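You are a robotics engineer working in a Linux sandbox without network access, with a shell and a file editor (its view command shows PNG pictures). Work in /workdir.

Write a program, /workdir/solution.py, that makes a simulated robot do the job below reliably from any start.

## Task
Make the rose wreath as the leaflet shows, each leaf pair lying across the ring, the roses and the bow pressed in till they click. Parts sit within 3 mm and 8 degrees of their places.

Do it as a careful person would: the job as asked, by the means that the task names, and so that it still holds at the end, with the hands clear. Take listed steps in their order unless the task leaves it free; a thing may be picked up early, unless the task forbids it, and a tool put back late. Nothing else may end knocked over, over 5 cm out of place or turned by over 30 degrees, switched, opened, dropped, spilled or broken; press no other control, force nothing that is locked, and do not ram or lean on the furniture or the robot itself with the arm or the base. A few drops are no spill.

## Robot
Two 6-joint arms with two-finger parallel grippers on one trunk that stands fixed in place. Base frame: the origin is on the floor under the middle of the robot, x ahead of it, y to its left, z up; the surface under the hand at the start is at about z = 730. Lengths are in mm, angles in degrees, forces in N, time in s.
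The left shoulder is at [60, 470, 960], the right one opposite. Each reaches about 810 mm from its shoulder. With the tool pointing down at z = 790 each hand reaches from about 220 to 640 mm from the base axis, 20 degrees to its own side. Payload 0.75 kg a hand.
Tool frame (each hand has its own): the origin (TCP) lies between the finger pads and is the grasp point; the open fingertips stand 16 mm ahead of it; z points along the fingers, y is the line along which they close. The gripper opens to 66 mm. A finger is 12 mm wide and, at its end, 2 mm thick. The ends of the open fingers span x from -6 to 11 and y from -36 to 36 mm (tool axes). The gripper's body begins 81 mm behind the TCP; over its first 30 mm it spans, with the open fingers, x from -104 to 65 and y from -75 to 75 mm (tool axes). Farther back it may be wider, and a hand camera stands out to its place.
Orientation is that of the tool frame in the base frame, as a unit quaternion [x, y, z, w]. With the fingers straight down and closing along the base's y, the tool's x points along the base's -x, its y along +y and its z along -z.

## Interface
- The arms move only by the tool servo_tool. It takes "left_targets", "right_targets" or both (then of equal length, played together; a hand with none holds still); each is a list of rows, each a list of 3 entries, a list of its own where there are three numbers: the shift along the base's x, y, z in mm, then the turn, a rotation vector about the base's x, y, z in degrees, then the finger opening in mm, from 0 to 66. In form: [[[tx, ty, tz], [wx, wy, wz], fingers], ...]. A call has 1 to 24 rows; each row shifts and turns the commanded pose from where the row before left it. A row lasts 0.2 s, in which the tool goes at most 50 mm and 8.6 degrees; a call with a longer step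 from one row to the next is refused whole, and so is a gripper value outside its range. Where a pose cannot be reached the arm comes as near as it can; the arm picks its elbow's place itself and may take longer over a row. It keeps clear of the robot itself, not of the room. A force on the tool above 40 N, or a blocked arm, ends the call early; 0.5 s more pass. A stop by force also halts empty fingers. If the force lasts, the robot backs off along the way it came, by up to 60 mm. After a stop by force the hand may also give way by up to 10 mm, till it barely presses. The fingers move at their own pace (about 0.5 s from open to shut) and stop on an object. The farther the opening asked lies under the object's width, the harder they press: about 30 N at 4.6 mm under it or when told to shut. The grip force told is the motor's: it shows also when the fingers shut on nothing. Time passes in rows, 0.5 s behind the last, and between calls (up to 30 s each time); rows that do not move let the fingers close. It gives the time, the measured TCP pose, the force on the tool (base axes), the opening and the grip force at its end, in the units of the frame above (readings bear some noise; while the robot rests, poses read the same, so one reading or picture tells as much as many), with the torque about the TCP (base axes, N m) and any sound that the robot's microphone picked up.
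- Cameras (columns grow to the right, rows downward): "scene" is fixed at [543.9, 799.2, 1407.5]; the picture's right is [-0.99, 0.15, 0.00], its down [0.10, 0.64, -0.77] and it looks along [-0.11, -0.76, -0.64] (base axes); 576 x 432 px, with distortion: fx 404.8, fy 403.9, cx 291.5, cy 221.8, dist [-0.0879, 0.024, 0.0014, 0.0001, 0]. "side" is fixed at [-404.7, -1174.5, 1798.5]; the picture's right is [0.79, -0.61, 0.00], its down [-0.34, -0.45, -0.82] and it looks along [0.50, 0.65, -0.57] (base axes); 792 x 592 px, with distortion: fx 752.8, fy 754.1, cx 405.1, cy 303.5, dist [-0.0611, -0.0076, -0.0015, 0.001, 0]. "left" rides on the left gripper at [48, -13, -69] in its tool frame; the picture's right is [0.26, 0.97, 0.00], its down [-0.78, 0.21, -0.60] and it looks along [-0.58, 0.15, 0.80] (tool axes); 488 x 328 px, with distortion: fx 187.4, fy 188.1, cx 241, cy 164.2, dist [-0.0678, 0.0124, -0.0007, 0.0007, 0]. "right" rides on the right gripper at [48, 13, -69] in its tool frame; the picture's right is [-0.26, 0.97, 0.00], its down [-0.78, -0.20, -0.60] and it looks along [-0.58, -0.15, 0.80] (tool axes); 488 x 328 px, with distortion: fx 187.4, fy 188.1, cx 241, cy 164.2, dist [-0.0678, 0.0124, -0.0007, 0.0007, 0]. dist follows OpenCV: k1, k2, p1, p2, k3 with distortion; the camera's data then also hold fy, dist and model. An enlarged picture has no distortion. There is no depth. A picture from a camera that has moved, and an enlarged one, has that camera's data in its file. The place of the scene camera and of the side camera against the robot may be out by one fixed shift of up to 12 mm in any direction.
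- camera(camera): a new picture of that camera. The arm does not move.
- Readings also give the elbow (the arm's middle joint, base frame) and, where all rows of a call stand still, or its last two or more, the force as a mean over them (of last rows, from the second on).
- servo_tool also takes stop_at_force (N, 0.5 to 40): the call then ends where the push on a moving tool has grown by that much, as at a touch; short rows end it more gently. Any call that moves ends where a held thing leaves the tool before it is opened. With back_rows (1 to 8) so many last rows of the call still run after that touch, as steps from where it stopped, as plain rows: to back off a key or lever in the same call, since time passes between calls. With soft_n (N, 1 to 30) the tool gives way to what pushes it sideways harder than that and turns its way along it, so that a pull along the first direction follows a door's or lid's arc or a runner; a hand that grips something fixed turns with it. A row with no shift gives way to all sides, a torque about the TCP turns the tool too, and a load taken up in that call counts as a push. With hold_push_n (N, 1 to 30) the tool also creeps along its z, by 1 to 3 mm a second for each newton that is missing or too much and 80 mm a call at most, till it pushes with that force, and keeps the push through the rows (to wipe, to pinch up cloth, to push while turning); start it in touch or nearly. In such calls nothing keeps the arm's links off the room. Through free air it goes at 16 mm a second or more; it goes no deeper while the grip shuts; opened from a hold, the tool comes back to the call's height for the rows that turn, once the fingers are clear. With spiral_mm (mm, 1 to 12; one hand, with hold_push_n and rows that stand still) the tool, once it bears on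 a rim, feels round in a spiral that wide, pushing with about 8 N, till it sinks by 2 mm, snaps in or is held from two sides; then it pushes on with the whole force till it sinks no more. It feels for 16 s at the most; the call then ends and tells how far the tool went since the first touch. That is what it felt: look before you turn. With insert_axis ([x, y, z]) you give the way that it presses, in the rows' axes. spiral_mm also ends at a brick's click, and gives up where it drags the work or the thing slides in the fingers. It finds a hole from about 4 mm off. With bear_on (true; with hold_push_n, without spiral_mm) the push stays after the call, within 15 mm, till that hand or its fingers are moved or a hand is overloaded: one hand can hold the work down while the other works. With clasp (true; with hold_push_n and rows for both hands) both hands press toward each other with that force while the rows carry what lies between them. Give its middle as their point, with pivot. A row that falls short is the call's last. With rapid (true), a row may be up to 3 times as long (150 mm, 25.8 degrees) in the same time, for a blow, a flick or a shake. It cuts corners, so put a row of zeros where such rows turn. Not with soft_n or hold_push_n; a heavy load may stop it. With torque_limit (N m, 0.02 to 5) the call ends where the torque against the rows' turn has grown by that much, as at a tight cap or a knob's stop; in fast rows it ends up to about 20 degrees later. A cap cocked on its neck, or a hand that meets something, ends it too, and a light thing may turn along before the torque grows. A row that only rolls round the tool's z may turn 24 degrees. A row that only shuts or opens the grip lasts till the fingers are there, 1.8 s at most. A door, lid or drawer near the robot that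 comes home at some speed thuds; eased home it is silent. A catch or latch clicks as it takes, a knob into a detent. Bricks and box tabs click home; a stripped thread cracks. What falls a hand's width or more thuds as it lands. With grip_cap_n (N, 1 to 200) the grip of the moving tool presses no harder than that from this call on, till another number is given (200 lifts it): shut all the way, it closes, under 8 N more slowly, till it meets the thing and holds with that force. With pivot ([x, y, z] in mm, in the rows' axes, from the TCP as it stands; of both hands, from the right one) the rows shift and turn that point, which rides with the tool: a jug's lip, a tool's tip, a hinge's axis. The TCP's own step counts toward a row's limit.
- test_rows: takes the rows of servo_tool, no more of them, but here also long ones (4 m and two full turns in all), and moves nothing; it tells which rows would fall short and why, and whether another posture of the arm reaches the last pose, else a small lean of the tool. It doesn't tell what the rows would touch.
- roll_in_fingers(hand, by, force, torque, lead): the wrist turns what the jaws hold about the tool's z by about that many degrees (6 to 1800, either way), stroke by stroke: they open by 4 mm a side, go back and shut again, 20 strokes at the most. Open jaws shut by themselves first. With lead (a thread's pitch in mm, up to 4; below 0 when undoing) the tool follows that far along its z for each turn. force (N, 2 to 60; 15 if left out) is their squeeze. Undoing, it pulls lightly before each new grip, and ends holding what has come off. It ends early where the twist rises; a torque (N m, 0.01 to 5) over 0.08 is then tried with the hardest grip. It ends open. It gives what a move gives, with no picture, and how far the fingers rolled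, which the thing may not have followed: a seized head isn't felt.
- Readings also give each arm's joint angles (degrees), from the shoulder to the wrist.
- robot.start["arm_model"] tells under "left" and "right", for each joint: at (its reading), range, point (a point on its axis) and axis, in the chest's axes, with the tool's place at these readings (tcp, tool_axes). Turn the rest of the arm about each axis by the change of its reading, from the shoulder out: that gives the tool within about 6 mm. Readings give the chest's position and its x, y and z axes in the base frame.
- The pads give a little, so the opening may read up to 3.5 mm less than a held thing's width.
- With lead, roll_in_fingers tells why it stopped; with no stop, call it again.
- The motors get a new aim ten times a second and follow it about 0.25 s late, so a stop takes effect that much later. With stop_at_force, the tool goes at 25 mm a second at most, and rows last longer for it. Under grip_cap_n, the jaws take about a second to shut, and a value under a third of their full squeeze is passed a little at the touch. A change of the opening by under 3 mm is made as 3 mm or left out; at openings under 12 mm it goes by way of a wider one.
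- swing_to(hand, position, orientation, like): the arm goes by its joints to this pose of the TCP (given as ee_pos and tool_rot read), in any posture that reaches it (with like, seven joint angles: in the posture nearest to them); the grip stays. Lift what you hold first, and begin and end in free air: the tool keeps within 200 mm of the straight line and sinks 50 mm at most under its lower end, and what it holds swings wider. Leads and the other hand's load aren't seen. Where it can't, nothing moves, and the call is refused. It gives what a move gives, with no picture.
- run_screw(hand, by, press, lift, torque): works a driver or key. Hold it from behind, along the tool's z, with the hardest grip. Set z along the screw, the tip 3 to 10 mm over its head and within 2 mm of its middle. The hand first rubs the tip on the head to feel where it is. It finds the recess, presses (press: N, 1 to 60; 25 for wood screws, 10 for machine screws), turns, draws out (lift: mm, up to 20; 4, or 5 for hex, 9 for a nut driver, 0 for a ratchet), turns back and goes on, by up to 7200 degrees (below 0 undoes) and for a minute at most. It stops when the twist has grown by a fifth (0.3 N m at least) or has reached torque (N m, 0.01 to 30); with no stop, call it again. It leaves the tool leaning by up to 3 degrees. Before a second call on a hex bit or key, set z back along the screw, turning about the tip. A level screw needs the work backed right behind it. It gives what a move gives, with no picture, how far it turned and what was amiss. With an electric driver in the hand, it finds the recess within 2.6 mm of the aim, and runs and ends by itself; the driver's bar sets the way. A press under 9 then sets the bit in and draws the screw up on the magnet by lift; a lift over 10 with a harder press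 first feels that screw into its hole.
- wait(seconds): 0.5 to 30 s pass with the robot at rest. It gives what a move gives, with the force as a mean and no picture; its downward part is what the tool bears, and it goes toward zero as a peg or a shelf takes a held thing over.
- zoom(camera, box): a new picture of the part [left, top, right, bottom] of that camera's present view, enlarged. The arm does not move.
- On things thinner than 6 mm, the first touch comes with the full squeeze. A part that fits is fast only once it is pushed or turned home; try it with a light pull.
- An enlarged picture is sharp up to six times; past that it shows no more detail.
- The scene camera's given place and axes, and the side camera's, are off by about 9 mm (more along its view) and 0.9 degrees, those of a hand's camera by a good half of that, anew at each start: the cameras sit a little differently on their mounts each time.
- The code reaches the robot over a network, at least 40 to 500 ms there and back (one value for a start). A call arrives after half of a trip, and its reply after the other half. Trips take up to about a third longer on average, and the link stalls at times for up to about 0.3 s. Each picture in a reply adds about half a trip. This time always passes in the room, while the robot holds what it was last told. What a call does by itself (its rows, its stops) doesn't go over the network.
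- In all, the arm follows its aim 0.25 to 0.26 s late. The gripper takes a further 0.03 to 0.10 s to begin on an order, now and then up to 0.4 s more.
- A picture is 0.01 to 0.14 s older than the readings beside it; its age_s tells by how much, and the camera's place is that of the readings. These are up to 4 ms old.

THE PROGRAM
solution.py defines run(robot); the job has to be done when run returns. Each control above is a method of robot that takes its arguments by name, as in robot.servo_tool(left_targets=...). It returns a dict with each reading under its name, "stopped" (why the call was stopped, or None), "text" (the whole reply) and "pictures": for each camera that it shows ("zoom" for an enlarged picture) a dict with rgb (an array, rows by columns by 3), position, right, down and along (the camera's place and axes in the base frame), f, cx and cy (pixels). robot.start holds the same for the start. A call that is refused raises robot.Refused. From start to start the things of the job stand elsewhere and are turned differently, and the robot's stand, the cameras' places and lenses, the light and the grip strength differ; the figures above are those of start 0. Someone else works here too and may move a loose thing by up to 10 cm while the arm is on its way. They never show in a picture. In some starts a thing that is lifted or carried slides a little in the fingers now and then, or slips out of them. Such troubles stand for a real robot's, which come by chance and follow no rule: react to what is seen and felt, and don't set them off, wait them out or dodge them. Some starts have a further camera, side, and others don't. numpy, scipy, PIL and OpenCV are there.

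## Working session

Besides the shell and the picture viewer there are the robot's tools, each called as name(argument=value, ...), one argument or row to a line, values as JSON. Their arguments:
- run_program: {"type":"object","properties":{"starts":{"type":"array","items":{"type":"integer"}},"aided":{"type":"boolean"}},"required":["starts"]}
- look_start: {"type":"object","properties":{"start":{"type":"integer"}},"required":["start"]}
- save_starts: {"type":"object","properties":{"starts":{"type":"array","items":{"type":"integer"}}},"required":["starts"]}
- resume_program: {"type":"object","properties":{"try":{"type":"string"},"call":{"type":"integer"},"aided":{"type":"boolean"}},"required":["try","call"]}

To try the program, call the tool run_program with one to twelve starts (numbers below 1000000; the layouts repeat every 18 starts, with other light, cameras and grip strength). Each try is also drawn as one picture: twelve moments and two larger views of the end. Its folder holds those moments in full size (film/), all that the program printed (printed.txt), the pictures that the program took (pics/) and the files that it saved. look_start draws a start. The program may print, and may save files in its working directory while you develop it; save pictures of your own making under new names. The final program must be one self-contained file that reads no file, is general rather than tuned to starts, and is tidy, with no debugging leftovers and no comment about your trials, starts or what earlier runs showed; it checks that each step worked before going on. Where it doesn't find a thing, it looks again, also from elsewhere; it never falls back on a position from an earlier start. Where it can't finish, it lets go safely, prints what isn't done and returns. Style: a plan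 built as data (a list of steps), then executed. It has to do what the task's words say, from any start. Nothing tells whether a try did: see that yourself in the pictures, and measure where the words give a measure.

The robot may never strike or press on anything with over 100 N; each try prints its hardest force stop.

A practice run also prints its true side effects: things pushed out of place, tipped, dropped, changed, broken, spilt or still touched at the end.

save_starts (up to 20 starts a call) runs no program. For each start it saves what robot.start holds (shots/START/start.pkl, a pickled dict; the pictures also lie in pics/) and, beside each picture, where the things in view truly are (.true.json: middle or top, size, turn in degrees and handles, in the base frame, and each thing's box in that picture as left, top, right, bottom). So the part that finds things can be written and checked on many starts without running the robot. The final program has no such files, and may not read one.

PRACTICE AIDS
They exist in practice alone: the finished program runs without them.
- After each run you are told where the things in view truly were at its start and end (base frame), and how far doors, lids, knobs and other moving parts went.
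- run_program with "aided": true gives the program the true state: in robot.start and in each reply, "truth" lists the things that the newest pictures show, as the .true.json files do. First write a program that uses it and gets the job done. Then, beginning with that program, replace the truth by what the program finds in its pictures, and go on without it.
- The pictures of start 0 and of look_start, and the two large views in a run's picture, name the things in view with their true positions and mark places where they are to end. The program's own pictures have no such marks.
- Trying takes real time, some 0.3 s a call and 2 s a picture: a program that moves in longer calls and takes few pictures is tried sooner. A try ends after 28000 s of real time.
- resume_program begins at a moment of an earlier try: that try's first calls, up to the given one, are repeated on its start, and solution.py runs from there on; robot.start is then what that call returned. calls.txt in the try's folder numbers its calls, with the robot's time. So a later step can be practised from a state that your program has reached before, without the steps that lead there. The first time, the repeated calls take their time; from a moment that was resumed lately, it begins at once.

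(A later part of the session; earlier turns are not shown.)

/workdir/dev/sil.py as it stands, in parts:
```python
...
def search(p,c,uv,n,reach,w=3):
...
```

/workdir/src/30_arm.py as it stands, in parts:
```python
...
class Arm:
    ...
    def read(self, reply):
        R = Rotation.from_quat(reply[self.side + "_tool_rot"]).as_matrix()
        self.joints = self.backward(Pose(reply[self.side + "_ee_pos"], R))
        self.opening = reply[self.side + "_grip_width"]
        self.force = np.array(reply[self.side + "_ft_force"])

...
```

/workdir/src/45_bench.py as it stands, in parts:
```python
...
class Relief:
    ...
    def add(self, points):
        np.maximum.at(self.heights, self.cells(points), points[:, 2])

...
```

View /workdir/tmp/m.png

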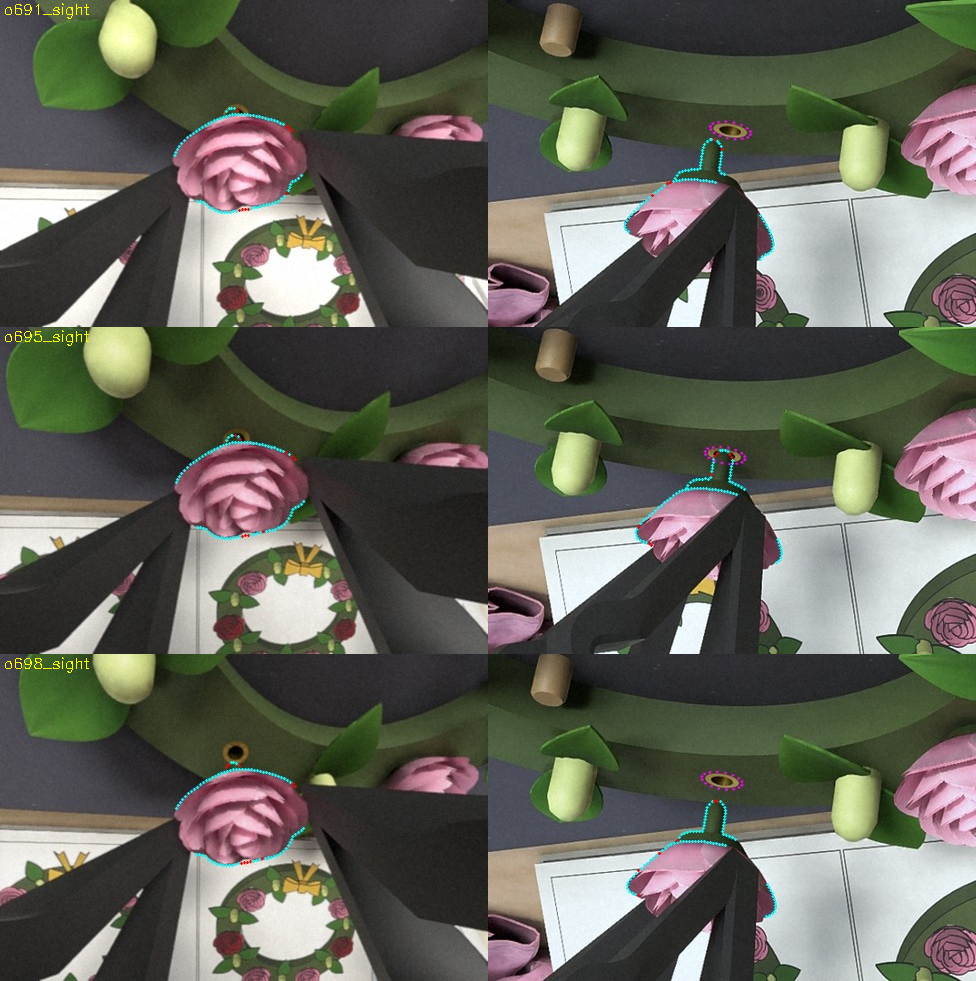

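```bash
cd /workdir && cat > dev/pecks.py <<'E'
import re,sys,glob,numpy as np
np.set_printoptions(suppress=True,precision=1,linewidth=200)
def vec(s): return np.array([float(x) for x in s.split()])
for f in sys.argv[1:]:
    L=open(f).read().split('\n'); cur=None; depth=None; name=''
    def flush():
        if cur and cur['p']: print(f[5:-8],cur['name'],cur['r'],'|',' '.join(cur['p']))
    for l in L:
        if l.startswith('set '): name=l[4:8]
        m=re.search(r'route [\d.]+ (\w)\w+ hole (\w+) spin (\S+) pitch (\S+)',l)
        if m: flush(); cur=dict(name=name,r='%s h%s s%s p%s'%m.groups(),p=[]); depth=None
        m=re.search(r'bring (\S+) rel',l)
        if m: depth=float(m.group(1))
        m=re.search(r'sight .* rel \[(.*?)\] rot .* F \[(.*?)\]',l)
        if m and depth is not None and depth<-2 and cur:
            r=vec(m.group(1)); F=vec(m.group(2)); cur['p'].append('%s(%.1f,%.1f;%.1f;%.0fN)'%('' if depth>-5 else '+',r[0],r[1],r[2],F[2]))
    flush()
E
python3 dev/pecks.py runs/026_start*/log.txt | cut -c1-330
```

```text
026_start0 leaf r h12 s-90 p30 | (-2.1,-0.9;-5.1;2N)
026_start0 leaf r h0 s-150 p-35 | (0.9,0.9;-1.2;2N) (2.9,0.2;0.3;5N) (0.8,-0.6;-2.5;2N) +(0.6,0.3;-6.1;1N)
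026_start0 leaf r h4 s-210 p-35 | (-2.6,-1.2;-2.5;1N) +(-2.9,-1.2;-7.3;2N)
026_start0 leaf r h6 s-255 p-14 | (-1.2,-1.0;-4.9;3N)
026_start0 leaf r h10 s0 p2 | (0.4,1.0;0.9;6N) (-2.0,0.3;-1.2;3N) (1.2,-0.6;1.1;10N) (-2.0,0.6;-4.0;3N)
026_start0 leaf r h8 s0 p2 | (-0.7,-0.5;-4.5;1N)
026_start0 leaf l h2 s-240 p-22 | (0.6,-0.0;-3.2;2N) +(-0.8,0.3;-6.7;2N)
026_start0 pink l h1 s0 p-29 | (0.9,0.8;0.6;4N) (0.1,0.3;-4.5;1N)
026_start0 pink l h9 s36 p24 | (-0.4,0.1;-3.6;1N) +(0.4,0.3;-5.8;2N)
026_start0 pink l h5 s-180 p2 | (-0.4,-1.0;-2.0;1N) +(0.1,-1.2;-4.5;1N)
026_start0 pink r h13 s72 p24 | (-1.7,0.9;-0.2;4N) (1.2,1.2;1.2;3N) (1.6,1.9;1.1;1N) (-1.3,1.1;0.4;3N) (-0.9,2.2;-0.6;4N) (0.6,0.7;1.0;5N) (0.9,2.5;0.6;6N) (-0.5,-0.0;0.8;5N) (-2.7,-1.0;0.4;6N) (-0.5,1.5;-1.1;4N)
026_start0 pink r h13 s0 p24 | (0.0,1.0;1.0;3N) (-1.2,1.6;-0.5;4N) (2.2,1.2;1.3;4N) (0.8,0.8;0.8;5N) (-3.0,1.8;-4.2;2N)
026_start0 red  l h3 s-72 p-6 | (0.0,2.3;-2.8;2N) +(0.1,2.6;-5.8;1N)
026_start15 leaf r h2 s0 p24 | (0.1,-2.0;-5.9;2N)
026_start15 leaf r h0 s15 p-22 | (0.2,-0.8;-4.2;6N)
026_start15 leaf r h4 s-195 p-22 | (0.0,-0.1;-3.8;1N)
026_start15 leaf r h12 s-180 p2 | (0.8,0.9;-0.8;3N) (0.8,-0.3;0.1;8N) (-1.1,0.4;-3.8;2N) +(-1.4,0.1;-6.7;1N)
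026_start15 leaf r h6 s-180 p2 | (0.0,-0.8;-5.4;1N)
026_start15 leaf r h10 s-180 p2 | (-0.7,0.8;-4.3;2N)
026_start15 leaf r h8 s0 p2 | (0.8,-0.0;-3.6;2N) +(-0.4,-0.6;-7.1;1N)
026_start15 pink l h5 s-144 p17 | (1.3,1.7;0.1;6N) (-0.6,0.7;-3.9;2N)
026_start15 pink r h13 s-144 p-14 | (-1.4,0.4;-4.0;1N)
026_start15 pink r h9 s-72 p-6 | (-0.9,-0.8;-4.9;3N)
026_start15 pink r h1 s72 p24 | (-0.3,-0.0;-1.5;2N) +(-0.4,-0.3;-5.4;2N)
026_start15 red  l h3 s36 p-22 | (1.2,0.9;0.9;4N) (-0.5,1.8;-4.0;2N)
026_start15 red  r h3 s-216 p-22 | (0.3,-1.5;-4.4;2N)
026_start15 red  r h11 s72 p2 | (-0.5,-1.3;0.2;7N) (1.3,0.2;-1.4;2N) (1.6,1.2;0.0;6N) (0.3,-0.6;-2.8;2N) +(0.1,-0.3;-6.1;2N)
026_start15 bow  l h7 s-180 p-29 | (1.5,-0.8;1.0;6N) (-0.1,-1.9;-0.9;2N) (0.9,-0.2;1.4;7N) (0.2,-0.2;0.9;6N) (-0.4,-1.1;-2.6;1N) +(-0.3,-1.0;-5.8;3N)
026_start3 leaf r h0 s-150 p-35 | (-1.0,0.3;-5.8;2N)
026_start3 leaf r h4 s-30 p35 | (-2.4,0.5;-1.0;4N) (0.4,0.7;2.4;5N) (-2.2,-0.5;-3.7;2N) +(-3.6,-0.3;-8.4;2N)
026_start3 leaf r h12 s-60 p-14 | (-1.4,-0.4;-4.0;2N)
026_start3 leaf r h6 s-75 p-14 | (-0.1,0.5;-4.1;1N)
026_start3 leaf r h10 s90 p-50 | (-1.1,2.6;-3.3;2N) +(-1.9,2.3;-6.3;2N)
026_start3 leaf r h8 s0 p2 | (0.0,0.6;-4.6;1N)
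026_start3 leaf l h2 s-90 p35 | (0.0,0.8;-4.3;2N)
026_start3 pink l h1 s-144 p-29 | (2.1,1.0;-2.8;3N) +(-0.8,0.1;-7.6;0N)
026_start4 leaf r h10 s-225 p-22 | (1.3,1.2;1.1;6N) (-1.0,0.7;-4.3;2N)
026_start4 leaf l h2 s-150 p35 | (0.8,-0.6;-3.0;2N) +(-0.8,-0.1;-7.3;2N)
026_start4 leaf r h8 s-165 p-29 | (2.2,0.3;1.3;6N) (-0.9,0.5;-4.6;2N)
026_start4 leaf l h0 s-195 p-29 | (1.7,-1.8;0.6;1N) (-0.5,0.6;-4.6;1N)
026_start4 leaf l h4 s0 p-14 | (-0.1,-0.1;-4.3;2N)
026_start4 leaf l h12 s-165 p35 | (0.8,1.0;-4.1;2N)
```

```bash
cd /workdir && cat > dev/pecks2.py <<'E'
import re,sys,glob,numpy as np
np.set_printoptions(suppress=True,precision=2,linewidth=200)
def vec(s): return np.array([float(x) for x in s.split()])
rows=[]
for f in sys.argv[1:]:
    depth=None;name=''
    for l in open(f):
        if l.startswith('set '): name=l[4:8]
        m=re.search(r'lookout \[(.*?)\]',l)
        if m: d=vec(m.group(1)); u=-d[:2]/np.linalg.norm(d[:2]); v=np.array([-u[1],u[0]]); n=0
        m=re.search(r'bring (\S+) rel',l)
        if m: depth=float(m.group(1))
        m=re.search(r'sight .* rel \[(.*?)\] rot .* F \[(.*?)\]',l)
        if m and depth is not None and depth<-2:
            r=vec(m.group(1)); rows.append((name=='leaf',r[:2]@u,r[:2]@v,r[2],n)); n+=depth>-5
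R=np.array(rows)
for leaf in (1,0):
  for nm,sel in (('in',R[:,3]<-2.2),('mid',(R[:,3]>=-2.2)&(R[:,3]<-0.3)),('blocked',R[:,3]>=-0.3)):
    s=R[sel&(R[:,0]==leaf)]; print('leaf' if leaf else 'rose',nm,len(s),'mean along,across,z',s[:,1:4].mean(0),'sd',s[:,1:4].std(0))
print(R[R[:,3]>=-0.3][:,1:4].T)
E
python3 dev/pecks2.py runs/026_start*/log.txt runs/024_start0/log.txt
```

```text
leaf in 41 mean along,across,z [-0.69 -0.17 -5.02] sd [1.26 0.62 1.58]
leaf mid 6 mean along,across,z [-0.31  0.16 -1.42] sd [1.33 0.91 0.54]
leaf blocked 10 mean along,across,z [1.03 0.64 1.05] sd [0.88 1.31 0.68]
rose in 19 mean along,across,z [ 0.22  0.   -4.5 ] sd [1.46 0.48 1.3 ]
rose mid 7 mean along,across,z [-1.13  0.5  -1.14] sd [0.88 0.61 0.49]
rose blocked 19 mean along,across,z [-0.11  0.24  0.71] sd [0.91 1.48 0.44]
[[ 2.22 -0.24  1.33  1.03 -1.88  0.16  0.03 -1.7   0.02 -0.9  -0.39 -1.45 -0.64  0.93  0.11  0.85  1.31  1.    0.97 -0.42 -0.32  0.08 -0.13  0.49  0.67  1.84  0.19  2.58  0.4 ]
 [ 1.88  1.05  0.19  0.62 -0.39  1.69  2.48  0.02  0.92  2.5  -0.32 -2.49  0.77  2.33  1.13 -0.05 -1.69 -1.12 -1.    1.96 -1.67 -0.92 -0.25  0.64  1.64  1.24 -2.47  2.4  -0.11]
 [ 0.3   0.9   1.1   0.6  -0.2   1.2   1.1   0.4   1.    0.6   0.8   0.4   1.    1.3   0.8   0.1   0.1   0.9   0.2   0.    1.    1.4   0.9   2.4   1.1   1.3   0.6   2.    0.7 ]]
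```

```bash
cd /workdir && python3 - <<'E'
import json,glob,collections
d=collections.defaultdict(list)
for s in range(18):
    seen=set()
    for f in glob.glob(f'shots/{s}/pics/*.true.json'):
        for t in json.load(open(f))['things']:
            k=(t['name'],tuple(t['centre']))
            if k not in seen and t['tilt'] and t['name'] in('leaf pair','ribbon bow','pink rose','red rose'): seen.add(k); d[t['name']].append((t['tilt'],s,t['centre'][2]))
for k in d: print(k,sorted(d[k]))
E
grep -hE "recognise .*leaf" runs/025_start*/log.txt | grep -oE "tilt [0-9]+$" | sort | uniq -c; awk '/set bow 1 of 1/{f=1} f' runs/026_start15/log.txt | sed -E 's/ +/ /g' | cut -c1-230 | head -42
```

```text
leaf pair [(1, 15, 755.0), (44, 5, 749.0), (46, 12, 749.0), (47, 13, 748.0), (55, 3, 743.0), (55, 8, 743.0), (65, 0, 745.0), (65, 1, 745.0), (65, 7, 745.0), (65, 8, 739.0), (65, 8, 745.0), (65, 8, 745.0), (65, 9, 745.0), (65, 13, 745.0), (65, 17, 739.0), (65, 17, 745.0), (67, 14, 744.0)]
ribbon bow [(1, 11, 753.0), (1, 13, 753.0), (1, 17, 753.0), (22, 0, 747.0), (22, 2, 747.0), (22, 4, 747.0), (22, 5, 747.0), (22, 6, 747.0), (22, 7, 747.0), (22, 8, 747.0), (22, 9, 747.0), (22, 12, 747.0), (22, 14, 747.0), (22, 16, 747.0), (23, 1, 747.0), (41, 10, 751.0), (42, 15, 749.0)]
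red rose [(62, 1, 744.0)]
pink rose [(48, 7, 747.0)]
     17 tilt 0
      2 tilt 1
      1 tilt 37
      1 tilt 39
      1 tilt 42
      1 tilt 43
      5 tilt 65
set bow 1 of 1
 #1142 recognise 0.85 tip [351.5 82. 737. ] c [333.8 77.4 749.3] yaw -38.9 tilt 41.6 TRUE ribb [333.1 77.5 749. ] yaw -39.0 tilt 42
 #1142 route 1.46 left hole None spin 0 pitch -22 h 33.0 roll 0 picklean 20 margins 20 19 [346.1 17.5 736. ]
 #1146 settle 3.0 calls 2 [-0.4 0.3 -0.6]
 #1147 refine 0.91 d [-0.1 0.3 -0. ] tip [351.4 82.1 737. ] c [333.7 77.7 749.4] yaw -38.7 tilt 41.8 TRUE ribb [333.1 77.5 749. ] yaw -39.0 tilt 42
 #1149 settle 2.0 calls 2 [ 1.1 -0.6 0.2]
 #1151 settle 1.5 calls 2 [-0.9 -0. -0.3]
 #1155 sight f 0.80 0.80 g 17.3 sq 1.01 dheld [ 0.1 -1.9 0.4] [-0.3 -0.3 -0.1] off [0. 0. 0.] tip [350.7 80.2 794.3] c [332.8 75.7 806.6] yaw -39.2 tilt 42.1 TRUE ribb [333.1 75.5 806. ] yaw -39.0 tilt 42
 #1158 sight f 0.78 g 17.3 sq 1.01 dheld [-0.5 -0.2 0.2] [ 0.3 -0.8 0.5] off [0. 0. 0.] tip [346.5 17.4 788.2] c [354.9 6.9 805.7] yaw 40.0 tilt 0.9 TRUE ribb [355.1 6.5 806. ] yaw 40.0 tilt 1
 #1158 lookout [-111.9 -281.9 134.2] margin 10
 #1161 bring 10 rel [ 0.4 -0.6 9.8]
 #1163 sight f 0.71 g 17.3 sq 1.02 dheld [0.3 0.4 0. ] [-0.7 0.6 -0.5] off [ 0.2 -0.6 -0.1] rel [ 0.6 -0.4 10.9] rot [ 0.2 0.1 -0.1] F [ 1.3 -0.8 1.4] [356.1 5.5 765. ] yaw 40.0 tilt 0
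 #1164 bring 5 rel [-0.4 -0. 3.4]
 #1166 sight f 0.73 g 17.3 sq 1.02 dheld [-0.4 0.4 0. ] [-0.8 -0.9 -0.2] off [0.9 0.1 0.4] rel [0.4 1.7 4.7] rot [ 1.4 -0. -0.1] F [0.3 0.7 1.6] [355.1 6.5 758. ] yaw 40.0 tilt 0
 #1167 bring 4 rel [-1.9 -0.2 1.7]
 #1168 bring -1.5 rel [-1.3 -0.7 -1.2]
 #1170 PUTDOWN [346.1 17.5 736. ] tilt 0
 #1177 recognise 0.88 tip [345.3 11.7 737.1] c [362.1 9.1 751.3] yaw 35.2 tilt 40.9 TRUE ribb [363.1 8.5 751. ] yaw 35.0 tilt 41
 #1177 route 1.84 left hole 7 spin -180 pitch -29 h 33.0 roll 0 picklean 12 margins 22 11 [ 381.1 -102.5 739. ]
 #1180 settle 3.0 calls 1 [-1. 0.7 0.9]
 #1181 refine 0.86 d [ 0.4 -0.2 0.4] tip [346.1 11.2 737.4] c [362.7 8.8 751.9] yaw 34.9 tilt 40.8 TRUE ribb [363.1 8.5 751. ] yaw 35.0 tilt 41
 #1182 settle 2.0 calls 1 [-1.4 0.3 -1.3]
 #1184 settle 1.5 calls 2 [-0.4 0.9 -1.1]
 #1188 sight f 0.86 0.86 g 17.3 sq 0.99 dheld [-0.8 -0.5 1.3] [-1.1 0.7 -0.3] off [0. 0. 0.] tip [343.7 9.9 792.2] c [360.1 7.8 806.9] yaw 34.5 tilt 40.7 TRUE ribb [360.1 8.5 807. ] yaw 35.0 tilt 40
 #1192 sight f 0.71 g 17.3 sq 0.99 dheld [0.5 0.6 0.2] [-0.5 1.4 -0.9] off [0. 0. 0.] tip [ 381.3 -102.6 789. ] c [ 368. -102.2 806.7] yaw -89.4 tilt 1.9 TRUE ribb [ 369.1 -102.5 806. ] yaw -90.0 tilt 1
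 #1192 lookout [ -90.6 -289.4 134.2] margin 16
 #1194 bring 11 rel [ 0.9 -0.2 11.6]
 #1195 eyelet moved [-1.4 -0.2 0. ]
 #1196 sight f 0.68 g 17.3 sq 0.99 dheld [-0.4 -0.4 -0.2] [ 0.5 -0.9 0.5] off [ 0.1 -0.7 1.5] rel [ 3. -0.1 14.1] rot [-0.6 0.3 0.4] F [ 0.6 -0.6 1.7] [ 369.1 -102.5 782. ] yaw -90.0 tilt 1
 #1197 bring 6 rel [-0.7 -0.3 5.1]
 #1198 bring -4.5 rel [ 1. -1.1 0.3]
 #1200 sight f 0.69 g 17.3 sq 0.99 dheld [ 0.2 -0.1 0. ] [0.2 0.5 0. ] off [ 0.3 -0.3 1. ] rel [ 1.5 -0.8 1. ] rot [-1.5 -0.1 0.6] F [-2.1 3.2 6.4] [ 367.1 -103.5 769. ] yaw -89.0 tilt 1
 #1201 bring 7 rel [0.4 0.4 4.5]
 #1202 eyelet moved [-0.1 -0.1 0. ]
 #1203 sight f 0.68 g 17.3 sq 0.99 dheld [-0.2 0. -0. ] [-0.1 -0.4 -0. ] off [0.6 1.1 0.8] rel [ 0.2 -0.7 6.9] rot [-0.9 -0.2 0.6] F [ 0.1 -0.7 -2.2] [ 366.1 -104.5 776. ] yaw -89.0 tilt 1
 #1204 bring -4.5 rel [-0.3 -1.8 -2.1]
 #1206 sight f 0.73 g 17.3 sq 0.99 dheld [-0.1 0. -0. ] [-0. -0.2 -0. ] off [0.7 0.6 0.8] rel [-0.1 -1.9 -0.9] rot [-1.2 -0.3 0.5] F [ 1.3 -2. 1.8] [ 365.1 -105.5 767. ] yaw -90.0 tilt 2
 #1207 bring 7 rel [ 0.6 -0.6 7.8]
 #1208 eyelet moved [0.2 0.3 0. ]
 #1209 sight f 0.72 g 17.3 sq 0.99 dheld [-0. -0. -0.1] [-0. -0.1 0.1] off [ 0.3 -1. 1.5] rel [ 0.6 -0.7 9.2] rot [-1.3 -0.5 0.4] F [ 4.7 -7.8 -3.1] [ 367.1 -102.5 777. ] yaw -90.0 tilt 2
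 #1210 bring -4.5 rel [ 0.6 -0.5 0.4]
 #1212 sight f 0.73 g 17.3 sq 0.99 dheld [ 0. -0.1 0. ] [0.2 0.1 0. ] off [-0.1 -0.9 1.3] rel [ 0.9 -0.2 1.4] rot [-1.7 -0.7 1.1] F [-2.1 4.5 6.8] [ 367.1 -101.5 769. ] yaw -89.0 tilt 2
```

```bash
cd /workdir; ls; wc -l src/*.py dev/*.py; cat b.sh; cat src/10_geometry.py src/15_kit.py src/20_silhouette.py
```

```text
__pycache__
b.sh
dev
pics
runs
shots
solution.py
src
start0
summ.py
tmp
   107 src/10_geometry.py
    37 src/15_kit.py
   111 src/20_silhouette.py
    98 src/25_parts.py
   255 src/30_arm.py
   119 src/40_ring.py
    82 src/45_bench.py
    89 src/50_setup.py
   124 src/60_finding.py
   161 src/70_planning.py
   161 src/80_handling.py
   332 src/90_job.py
    45 dev/calfit.py
    51 dev/fingerfit.py
    13 dev/kin.py
    39 dev/leaffit.py
    30 dev/lib.py
    17 dev/mont.py
    17 dev/pecks.py
    20 dev/pecks2.py
     6 dev/quiet.py
    64 dev/ringfit.py
    63 dev/shapefit.py
    78 dev/sil.py
    51 dev/spy.py
    22 dev/stiff.py
    18 dev/t.py
    61 dev/trace.py
    15 dev/x1.py
    36 dev/x10.py
    25 dev/x2.py
    29 dev/x3.py
    23 dev/x4.py
    11 dev/x5.py
    17 dev/x6.py
    21 dev/x7.py
    34 dev/x8.py
    40 dev/x9.py
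    34 dev/xbase.py
    34 dev/xid.py
   108 dev/xlib.py
    22 dev/xmove.py
  2720 total
#!/bin/bash
cd /workdir; cat src/*.py "$@" > solution.py; python3 -m py_compile solution.py
from dataclasses import dataclass
from functools import lru_cache

import cv2
import numpy as np
from scipy.interpolate import CubicSpline
from scipy.optimize import least_squares
from scipy.spatial import cKDTree
from scipy.spatial.transform import Rotation


# ---------------------------------------------------------------- geometry

UP = np.array([0.0, 0.0, 1.0])
POINTING_DOWN = np.diag([-1.0, 1.0, -1.0])


def turn(vector):
    """Rotation matrix of a rotation vector in degrees."""
    return Rotation.from_rotvec(vector, degrees=True).as_matrix()


def turn_of(matrix):
    return Rotation.from_matrix(matrix).as_rotvec(degrees=True)


def about_z(degrees):
    c, s = np.cos(np.radians(degrees)), np.sin(np.radians(degrees))
    return np.array([[c, -s, 0], [s, c, 0], [0, 0, 1]])


def about_y(degrees):
    c, s = np.cos(np.radians(degrees)), np.sin(np.radians(degrees))
    return np.array([[c, 0, s], [0, 1, 0], [-s, 0, c]])


def wrap(degrees, period=360):
    return (degrees + period / 2) % period - period / 2


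def heading(vector):
    return np.degrees(np.arctan2(vector[1], vector[0]))


def angle_between(a, b):
    return np.degrees(np.arctan2(np.linalg.norm(np.cross(a, b)), np.dot(a, b)))


def circle(count, start=0.0):
    angles = np.radians(start + np.arange(count) * 360 / count)
    return np.c_[np.cos(angles), np.sin(angles), np.zeros(count)]


def grid(*ticks):
    """All points with these coordinates, as a list."""
    return np.stack(np.meshgrid(*ticks, indexing="ij"), -1).reshape(-1, len(ticks)).astype(float)


def nearest_point(origins, rays):
    """The point that lies nearest to all the rays."""
    across = [np.eye(3) - np.outer(ray, ray) / (ray @ ray) for ray in rays]
    return np.linalg.lstsq(np.vstack(across), np.concatenate([a @ o for a, o in zip(across, origins)]), rcond=None)[0]


def tool_axes(azimuth, tilt):
    """Tool pointing down, its camera looking along the azimuth, leaning that way by tilt."""
    return about_z(azimuth) @ about_y(-tilt) @ POINTING_DOWN


class Pose:
    """A rigid placement: position p and rotation matrix R."""

    def __init__(self, p=(0, 0, 0), R=np.eye(3)):
        self.p, self.R = np.array(p, float), np.array(R, float)

    def __matmul__(self, other):
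        return Pose(self.p + self.R @ other.p, self.R @ other.R)

    def inverse(self):
        return Pose(-self.R.T @ self.p, self.R.T)

    def place(self, points):
        return np.asarray(points) @ self.R.T + self.p

    def local(self, points):
        return (np.asarray(points) - self.p) @ self.R

    def shifted(self, shift):
        return Pose(self.p + shift, self.R)

    def nudged(self, step, pivot=(0, 0, 0)):
        """Shifted by step[:3] and turned by step[3:] about a point of its own."""
        R = turn(step[3:6]) @ self.R
        return Pose(self.p + step[:3] + (self.R - R) @ pivot, R)

    def backed(self, distance):
        return self.shifted(-distance * self.axis)

    @property
    def axis(self):
        return self.R[:, 2]

    @property
    def tilt(self):
        return angle_between(self.axis, UP)


# ---------------------------------------------------------------- the kit

FINGER, KNUCKLE, BLADE, BUD, PINK, RED, GOLD, STEM, FOAM, BRASS = range(1, 11)
TABLE_TOP, BOARD_TOP, RING_TOP = 730.0, 736.0, 752.0
HOLE_COUNT, HOLE_CIRCLE, RING_RADII, EYELET_RADIUS = 14, 100.0, (82.0, 118.0), 6.3
BOARD_COLOUR = np.array([1.0, 1.0, 1.14])


def ramp(value, low, high):
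    return np.clip((value - low) / (high - low), 0, 1)


def colour_score(rgb, label):
    """How much each white-balanced pixel looks like the material, from 0 to 1."""
    r, g, b = np.moveaxis(rgb, -1, 0)
    total = r + g + b + 12
    redness, yellowness = (r - g) / total, (g - b) / total
    greenness = yellowness - redness
    if label == FINGER:
        return -1.2 * np.log(total)
    if label == FOAM:
        return ramp(greenness, 0.03, 0.15)
    if label == BRASS:
        return ramp(redness, -0.06, 0.08)
    if label == RED:
        return ramp(redness, 0.17, 0.42) * ramp(yellowness, 0.12, 0.05)
    if label == PINK:
        return ramp(redness, 0.02, 0.08) * ramp(yellowness, 0.03, -0.02) * ramp(redness, 0.42, 0.32)
    if label == GOLD:
        return ramp(yellowness - 0.35 * redness, 0.11, 0.19) * ramp(redness, -0.03, 0.01)
    if label == BLADE:
        return ramp(greenness, 0.24, 0.4) * ramp(redness, -0.06, -0.12)
    if label == STEM:
        return ramp(greenness, 0.05, 0.2) * ramp(total, 330, 220)
    return ramp(greenness, 0.05, 0.12) * ramp(redness, -0.15, -0.08) * ramp(redness, 0.04, 0.01) * ramp(total, 130, 330)


# ---------------------------------------------------------------- silhouette fitting

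class Mesh:
    """Quads made from patches (grid of points, closed round, label)."""

    def __init__(self, *patches):
        vertices, faces, labels, count = [], [], [], 0
        for points, closed, label in patches:
            rows, columns = points.shape[:2]
            i, j = np.mgrid[:rows - 1, :columns if closed else columns - 1]
            k = (j + 1) % columns
            quads = np.stack([i * columns + j, i * columns + k, (i + 1) * columns + k, (i + 1) * columns + j], -1)
            vertices.append(points.reshape(-1, 3))
            faces.append(quads.reshape(-1, 4) + count)
            labels.append(np.full(i.size, label))
            count += rows * columns
        self.vertices, self.faces, self.labels = map(np.concatenate, (vertices, faces, labels))
        u, v = grid(*[np.linspace(0, 1, 4)] * 2).T
        blend = np.c_[(1 - u) * (1 - v), u * (1 - v), u * v, (1 - u) * v]
        self.surface = (blend @ self.vertices[self.faces]).reshape(-1, 3)


def draw(view, points, faces):
    """For each pixel the number (from 1) of the nearest face, and each face's depth."""
    corners = np.clip(np.round(view.pixels(points) * 16), -1e6, 1e6).astype(np.int32)[faces]
    depths = points[faces, 2]
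    depth, ahead = depths.mean(1), depths.min(1) > 3
    numbers = np.zeros(view.rgb.shape[:2], np.uint16)
    for i in np.argsort(-depth):
        if ahead[i]:
            cv2.fillConvexPoly(numbers, corners[i], int(i) + 1, 8, 4)
    return numbers, depth


def outline(view, points, mesh, labels):
    """Per label: pixels on the mesh's visible outline, their outward normals and their faces."""
    numbers, depth = draw(view, points, mesh.faces)
    label_at, depth = np.r_[0, mesh.labels][numbers], np.r_[np.inf, depth]
    height, width = numbers.shape
    for label in labels:
        curves, _ = cv2.findContours((label_at == label).astype(np.uint8), cv2.RETR_LIST, cv2.CHAIN_APPROX_NONE)
        curves = [curve[:, 0] for curve in curves if len(curve) > 12]
        if not curves:
            continue
        at = np.concatenate([c[::3] for c in curves])
        smooth = np.concatenate([(c + np.roll(c, 1, 0) + np.roll(c, -1, 0))[::3] / 3 for c in curves])
        tangent = np.concatenate([(np.roll(c, -3, 0) - np.roll(c, 3, 0))[::3] for c in curves])
        length = np.linalg.norm(tangent, axis=1)
        keep = (length > 3.5) & (at.min(1) > 3) & (at[:, 0] < width - 4) & (at[:, 1] < height - 4)
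        at, smooth = at[keep], smooth[keep]
        normal = tangent[keep, ::-1] * [-1, 1] / length[keep, None]
        inside, outside = tuple(at.T[::-1]), tuple(np.round(at + 2.5 * normal).astype(int).T[::-1])
        keep = (depth[numbers[outside]] > depth[numbers[inside]] - 1) & (label_at[outside] != label)
        if label != FINGER:
            keep &= ~view.hidden[inside]
        if keep.any():
            yield label, smooth[keep], normal[keep], numbers[inside][keep].astype(int) - 1


def find_edges(view, label, at, normal, reach):
    """How far along each normal the material ends, and how clearly."""
    steps = np.arange(-reach - 5, reach + 6, dtype=np.float32)
    line = (at[:, None] + steps[None, :, None] * normal[:, None]).astype(np.float32)

    def drops(image, kernel):
        profile = cv2.remap(image, line, None, cv2.INTER_LINEAR, borderMode=cv2.BORDER_REPLICATE)
        return np.lib.stride_tricks.sliding_window_view(profile, 7, axis=1) @ kernel

    drop = drops(view.score(label), np.array([2, 3, 4, 0, -4, -3, -2]) / 9)
    change = np.linalg.norm(drops(view.balanced, np.array([0, 1, 2, 0, -2, -1, 0]) / 3), axis=-1)
    steps, rows = steps[3:-3], np.arange(len(at))
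    rough = np.argmax(drop * np.exp(-0.5 * (steps / reach) ** 2), 1)
    best = np.clip(np.argmax(change * np.exp(-0.5 * ((steps - steps[rough, None]) / 2) ** 2), 1), 1, len(steps) - 2)
    before, peak, after = change[rows, best - 1], change[rows, best], change[rows, best + 1]
    fine = np.clip((before - after) / 2 / np.minimum(before - 2 * peak + after, -1e-6), -1, 1)
    return steps[best] + fine, drop[rows, rough]


def fit_outline(views, mesh, labels, place, spread, reaches):
    """Finds the parameters x for which place(x, view), the mesh in camera axes, lies on the pictures' edges.

    spread is how far from zero each may be expected. Gives x and the share of the outline found.
    """
    spread = np.asarray(spread, float)
    x = np.zeros(len(spread))
    for reach in reaches:
        slopes, gaps, weights = [], [], []
        for view in views:
            points = place(x, view)
            motion = np.stack([place(x + step, view) - points for step in 0.01 * np.eye(len(x))], -1) / 0.01
            for label, at, normal, face in outline(view, points, mesh, labels):
                gap, drop = find_edges(view, label, at, normal, reach)
                corners = mesh.faces[face]
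                sideways = np.c_[normal, -(normal * (at - view.centre)).sum(1) / view.f]
                sideways *= view.f / points[corners, 2].mean(1)[:, None]
                slopes.append(np.einsum("ni,nik->nk", sideways, motion[corners].mean(1)))
                gaps.append(gap)
                weights.append(np.clip(drop / 0.2 - 1, 0, 1))
        if not slopes:
            return x, 0.0
        slope, gap, weight = map(np.concatenate, (slopes, gaps, weights))
        step, scale = np.zeros(len(x)), max(reach / 4, 1.0)
        for slack in (2, 2, 1, 1, 1, 1):
            trust = weight / (1 + ((gap - slope @ step) / (scale * slack)) ** 2) / (4 * scale ** 2)
            stiffness = slope.T @ (slope * trust[:, None]) + np.diag(spread ** -2)
            step = np.linalg.solve(stiffness, slope.T @ (trust * gap) - x / spread ** 2)
        x += step
    found = weight / (1 + ((gap - slope @ step) / 2) ** 4)
    return x, float(found.sum() / (len(found) + 10))
```

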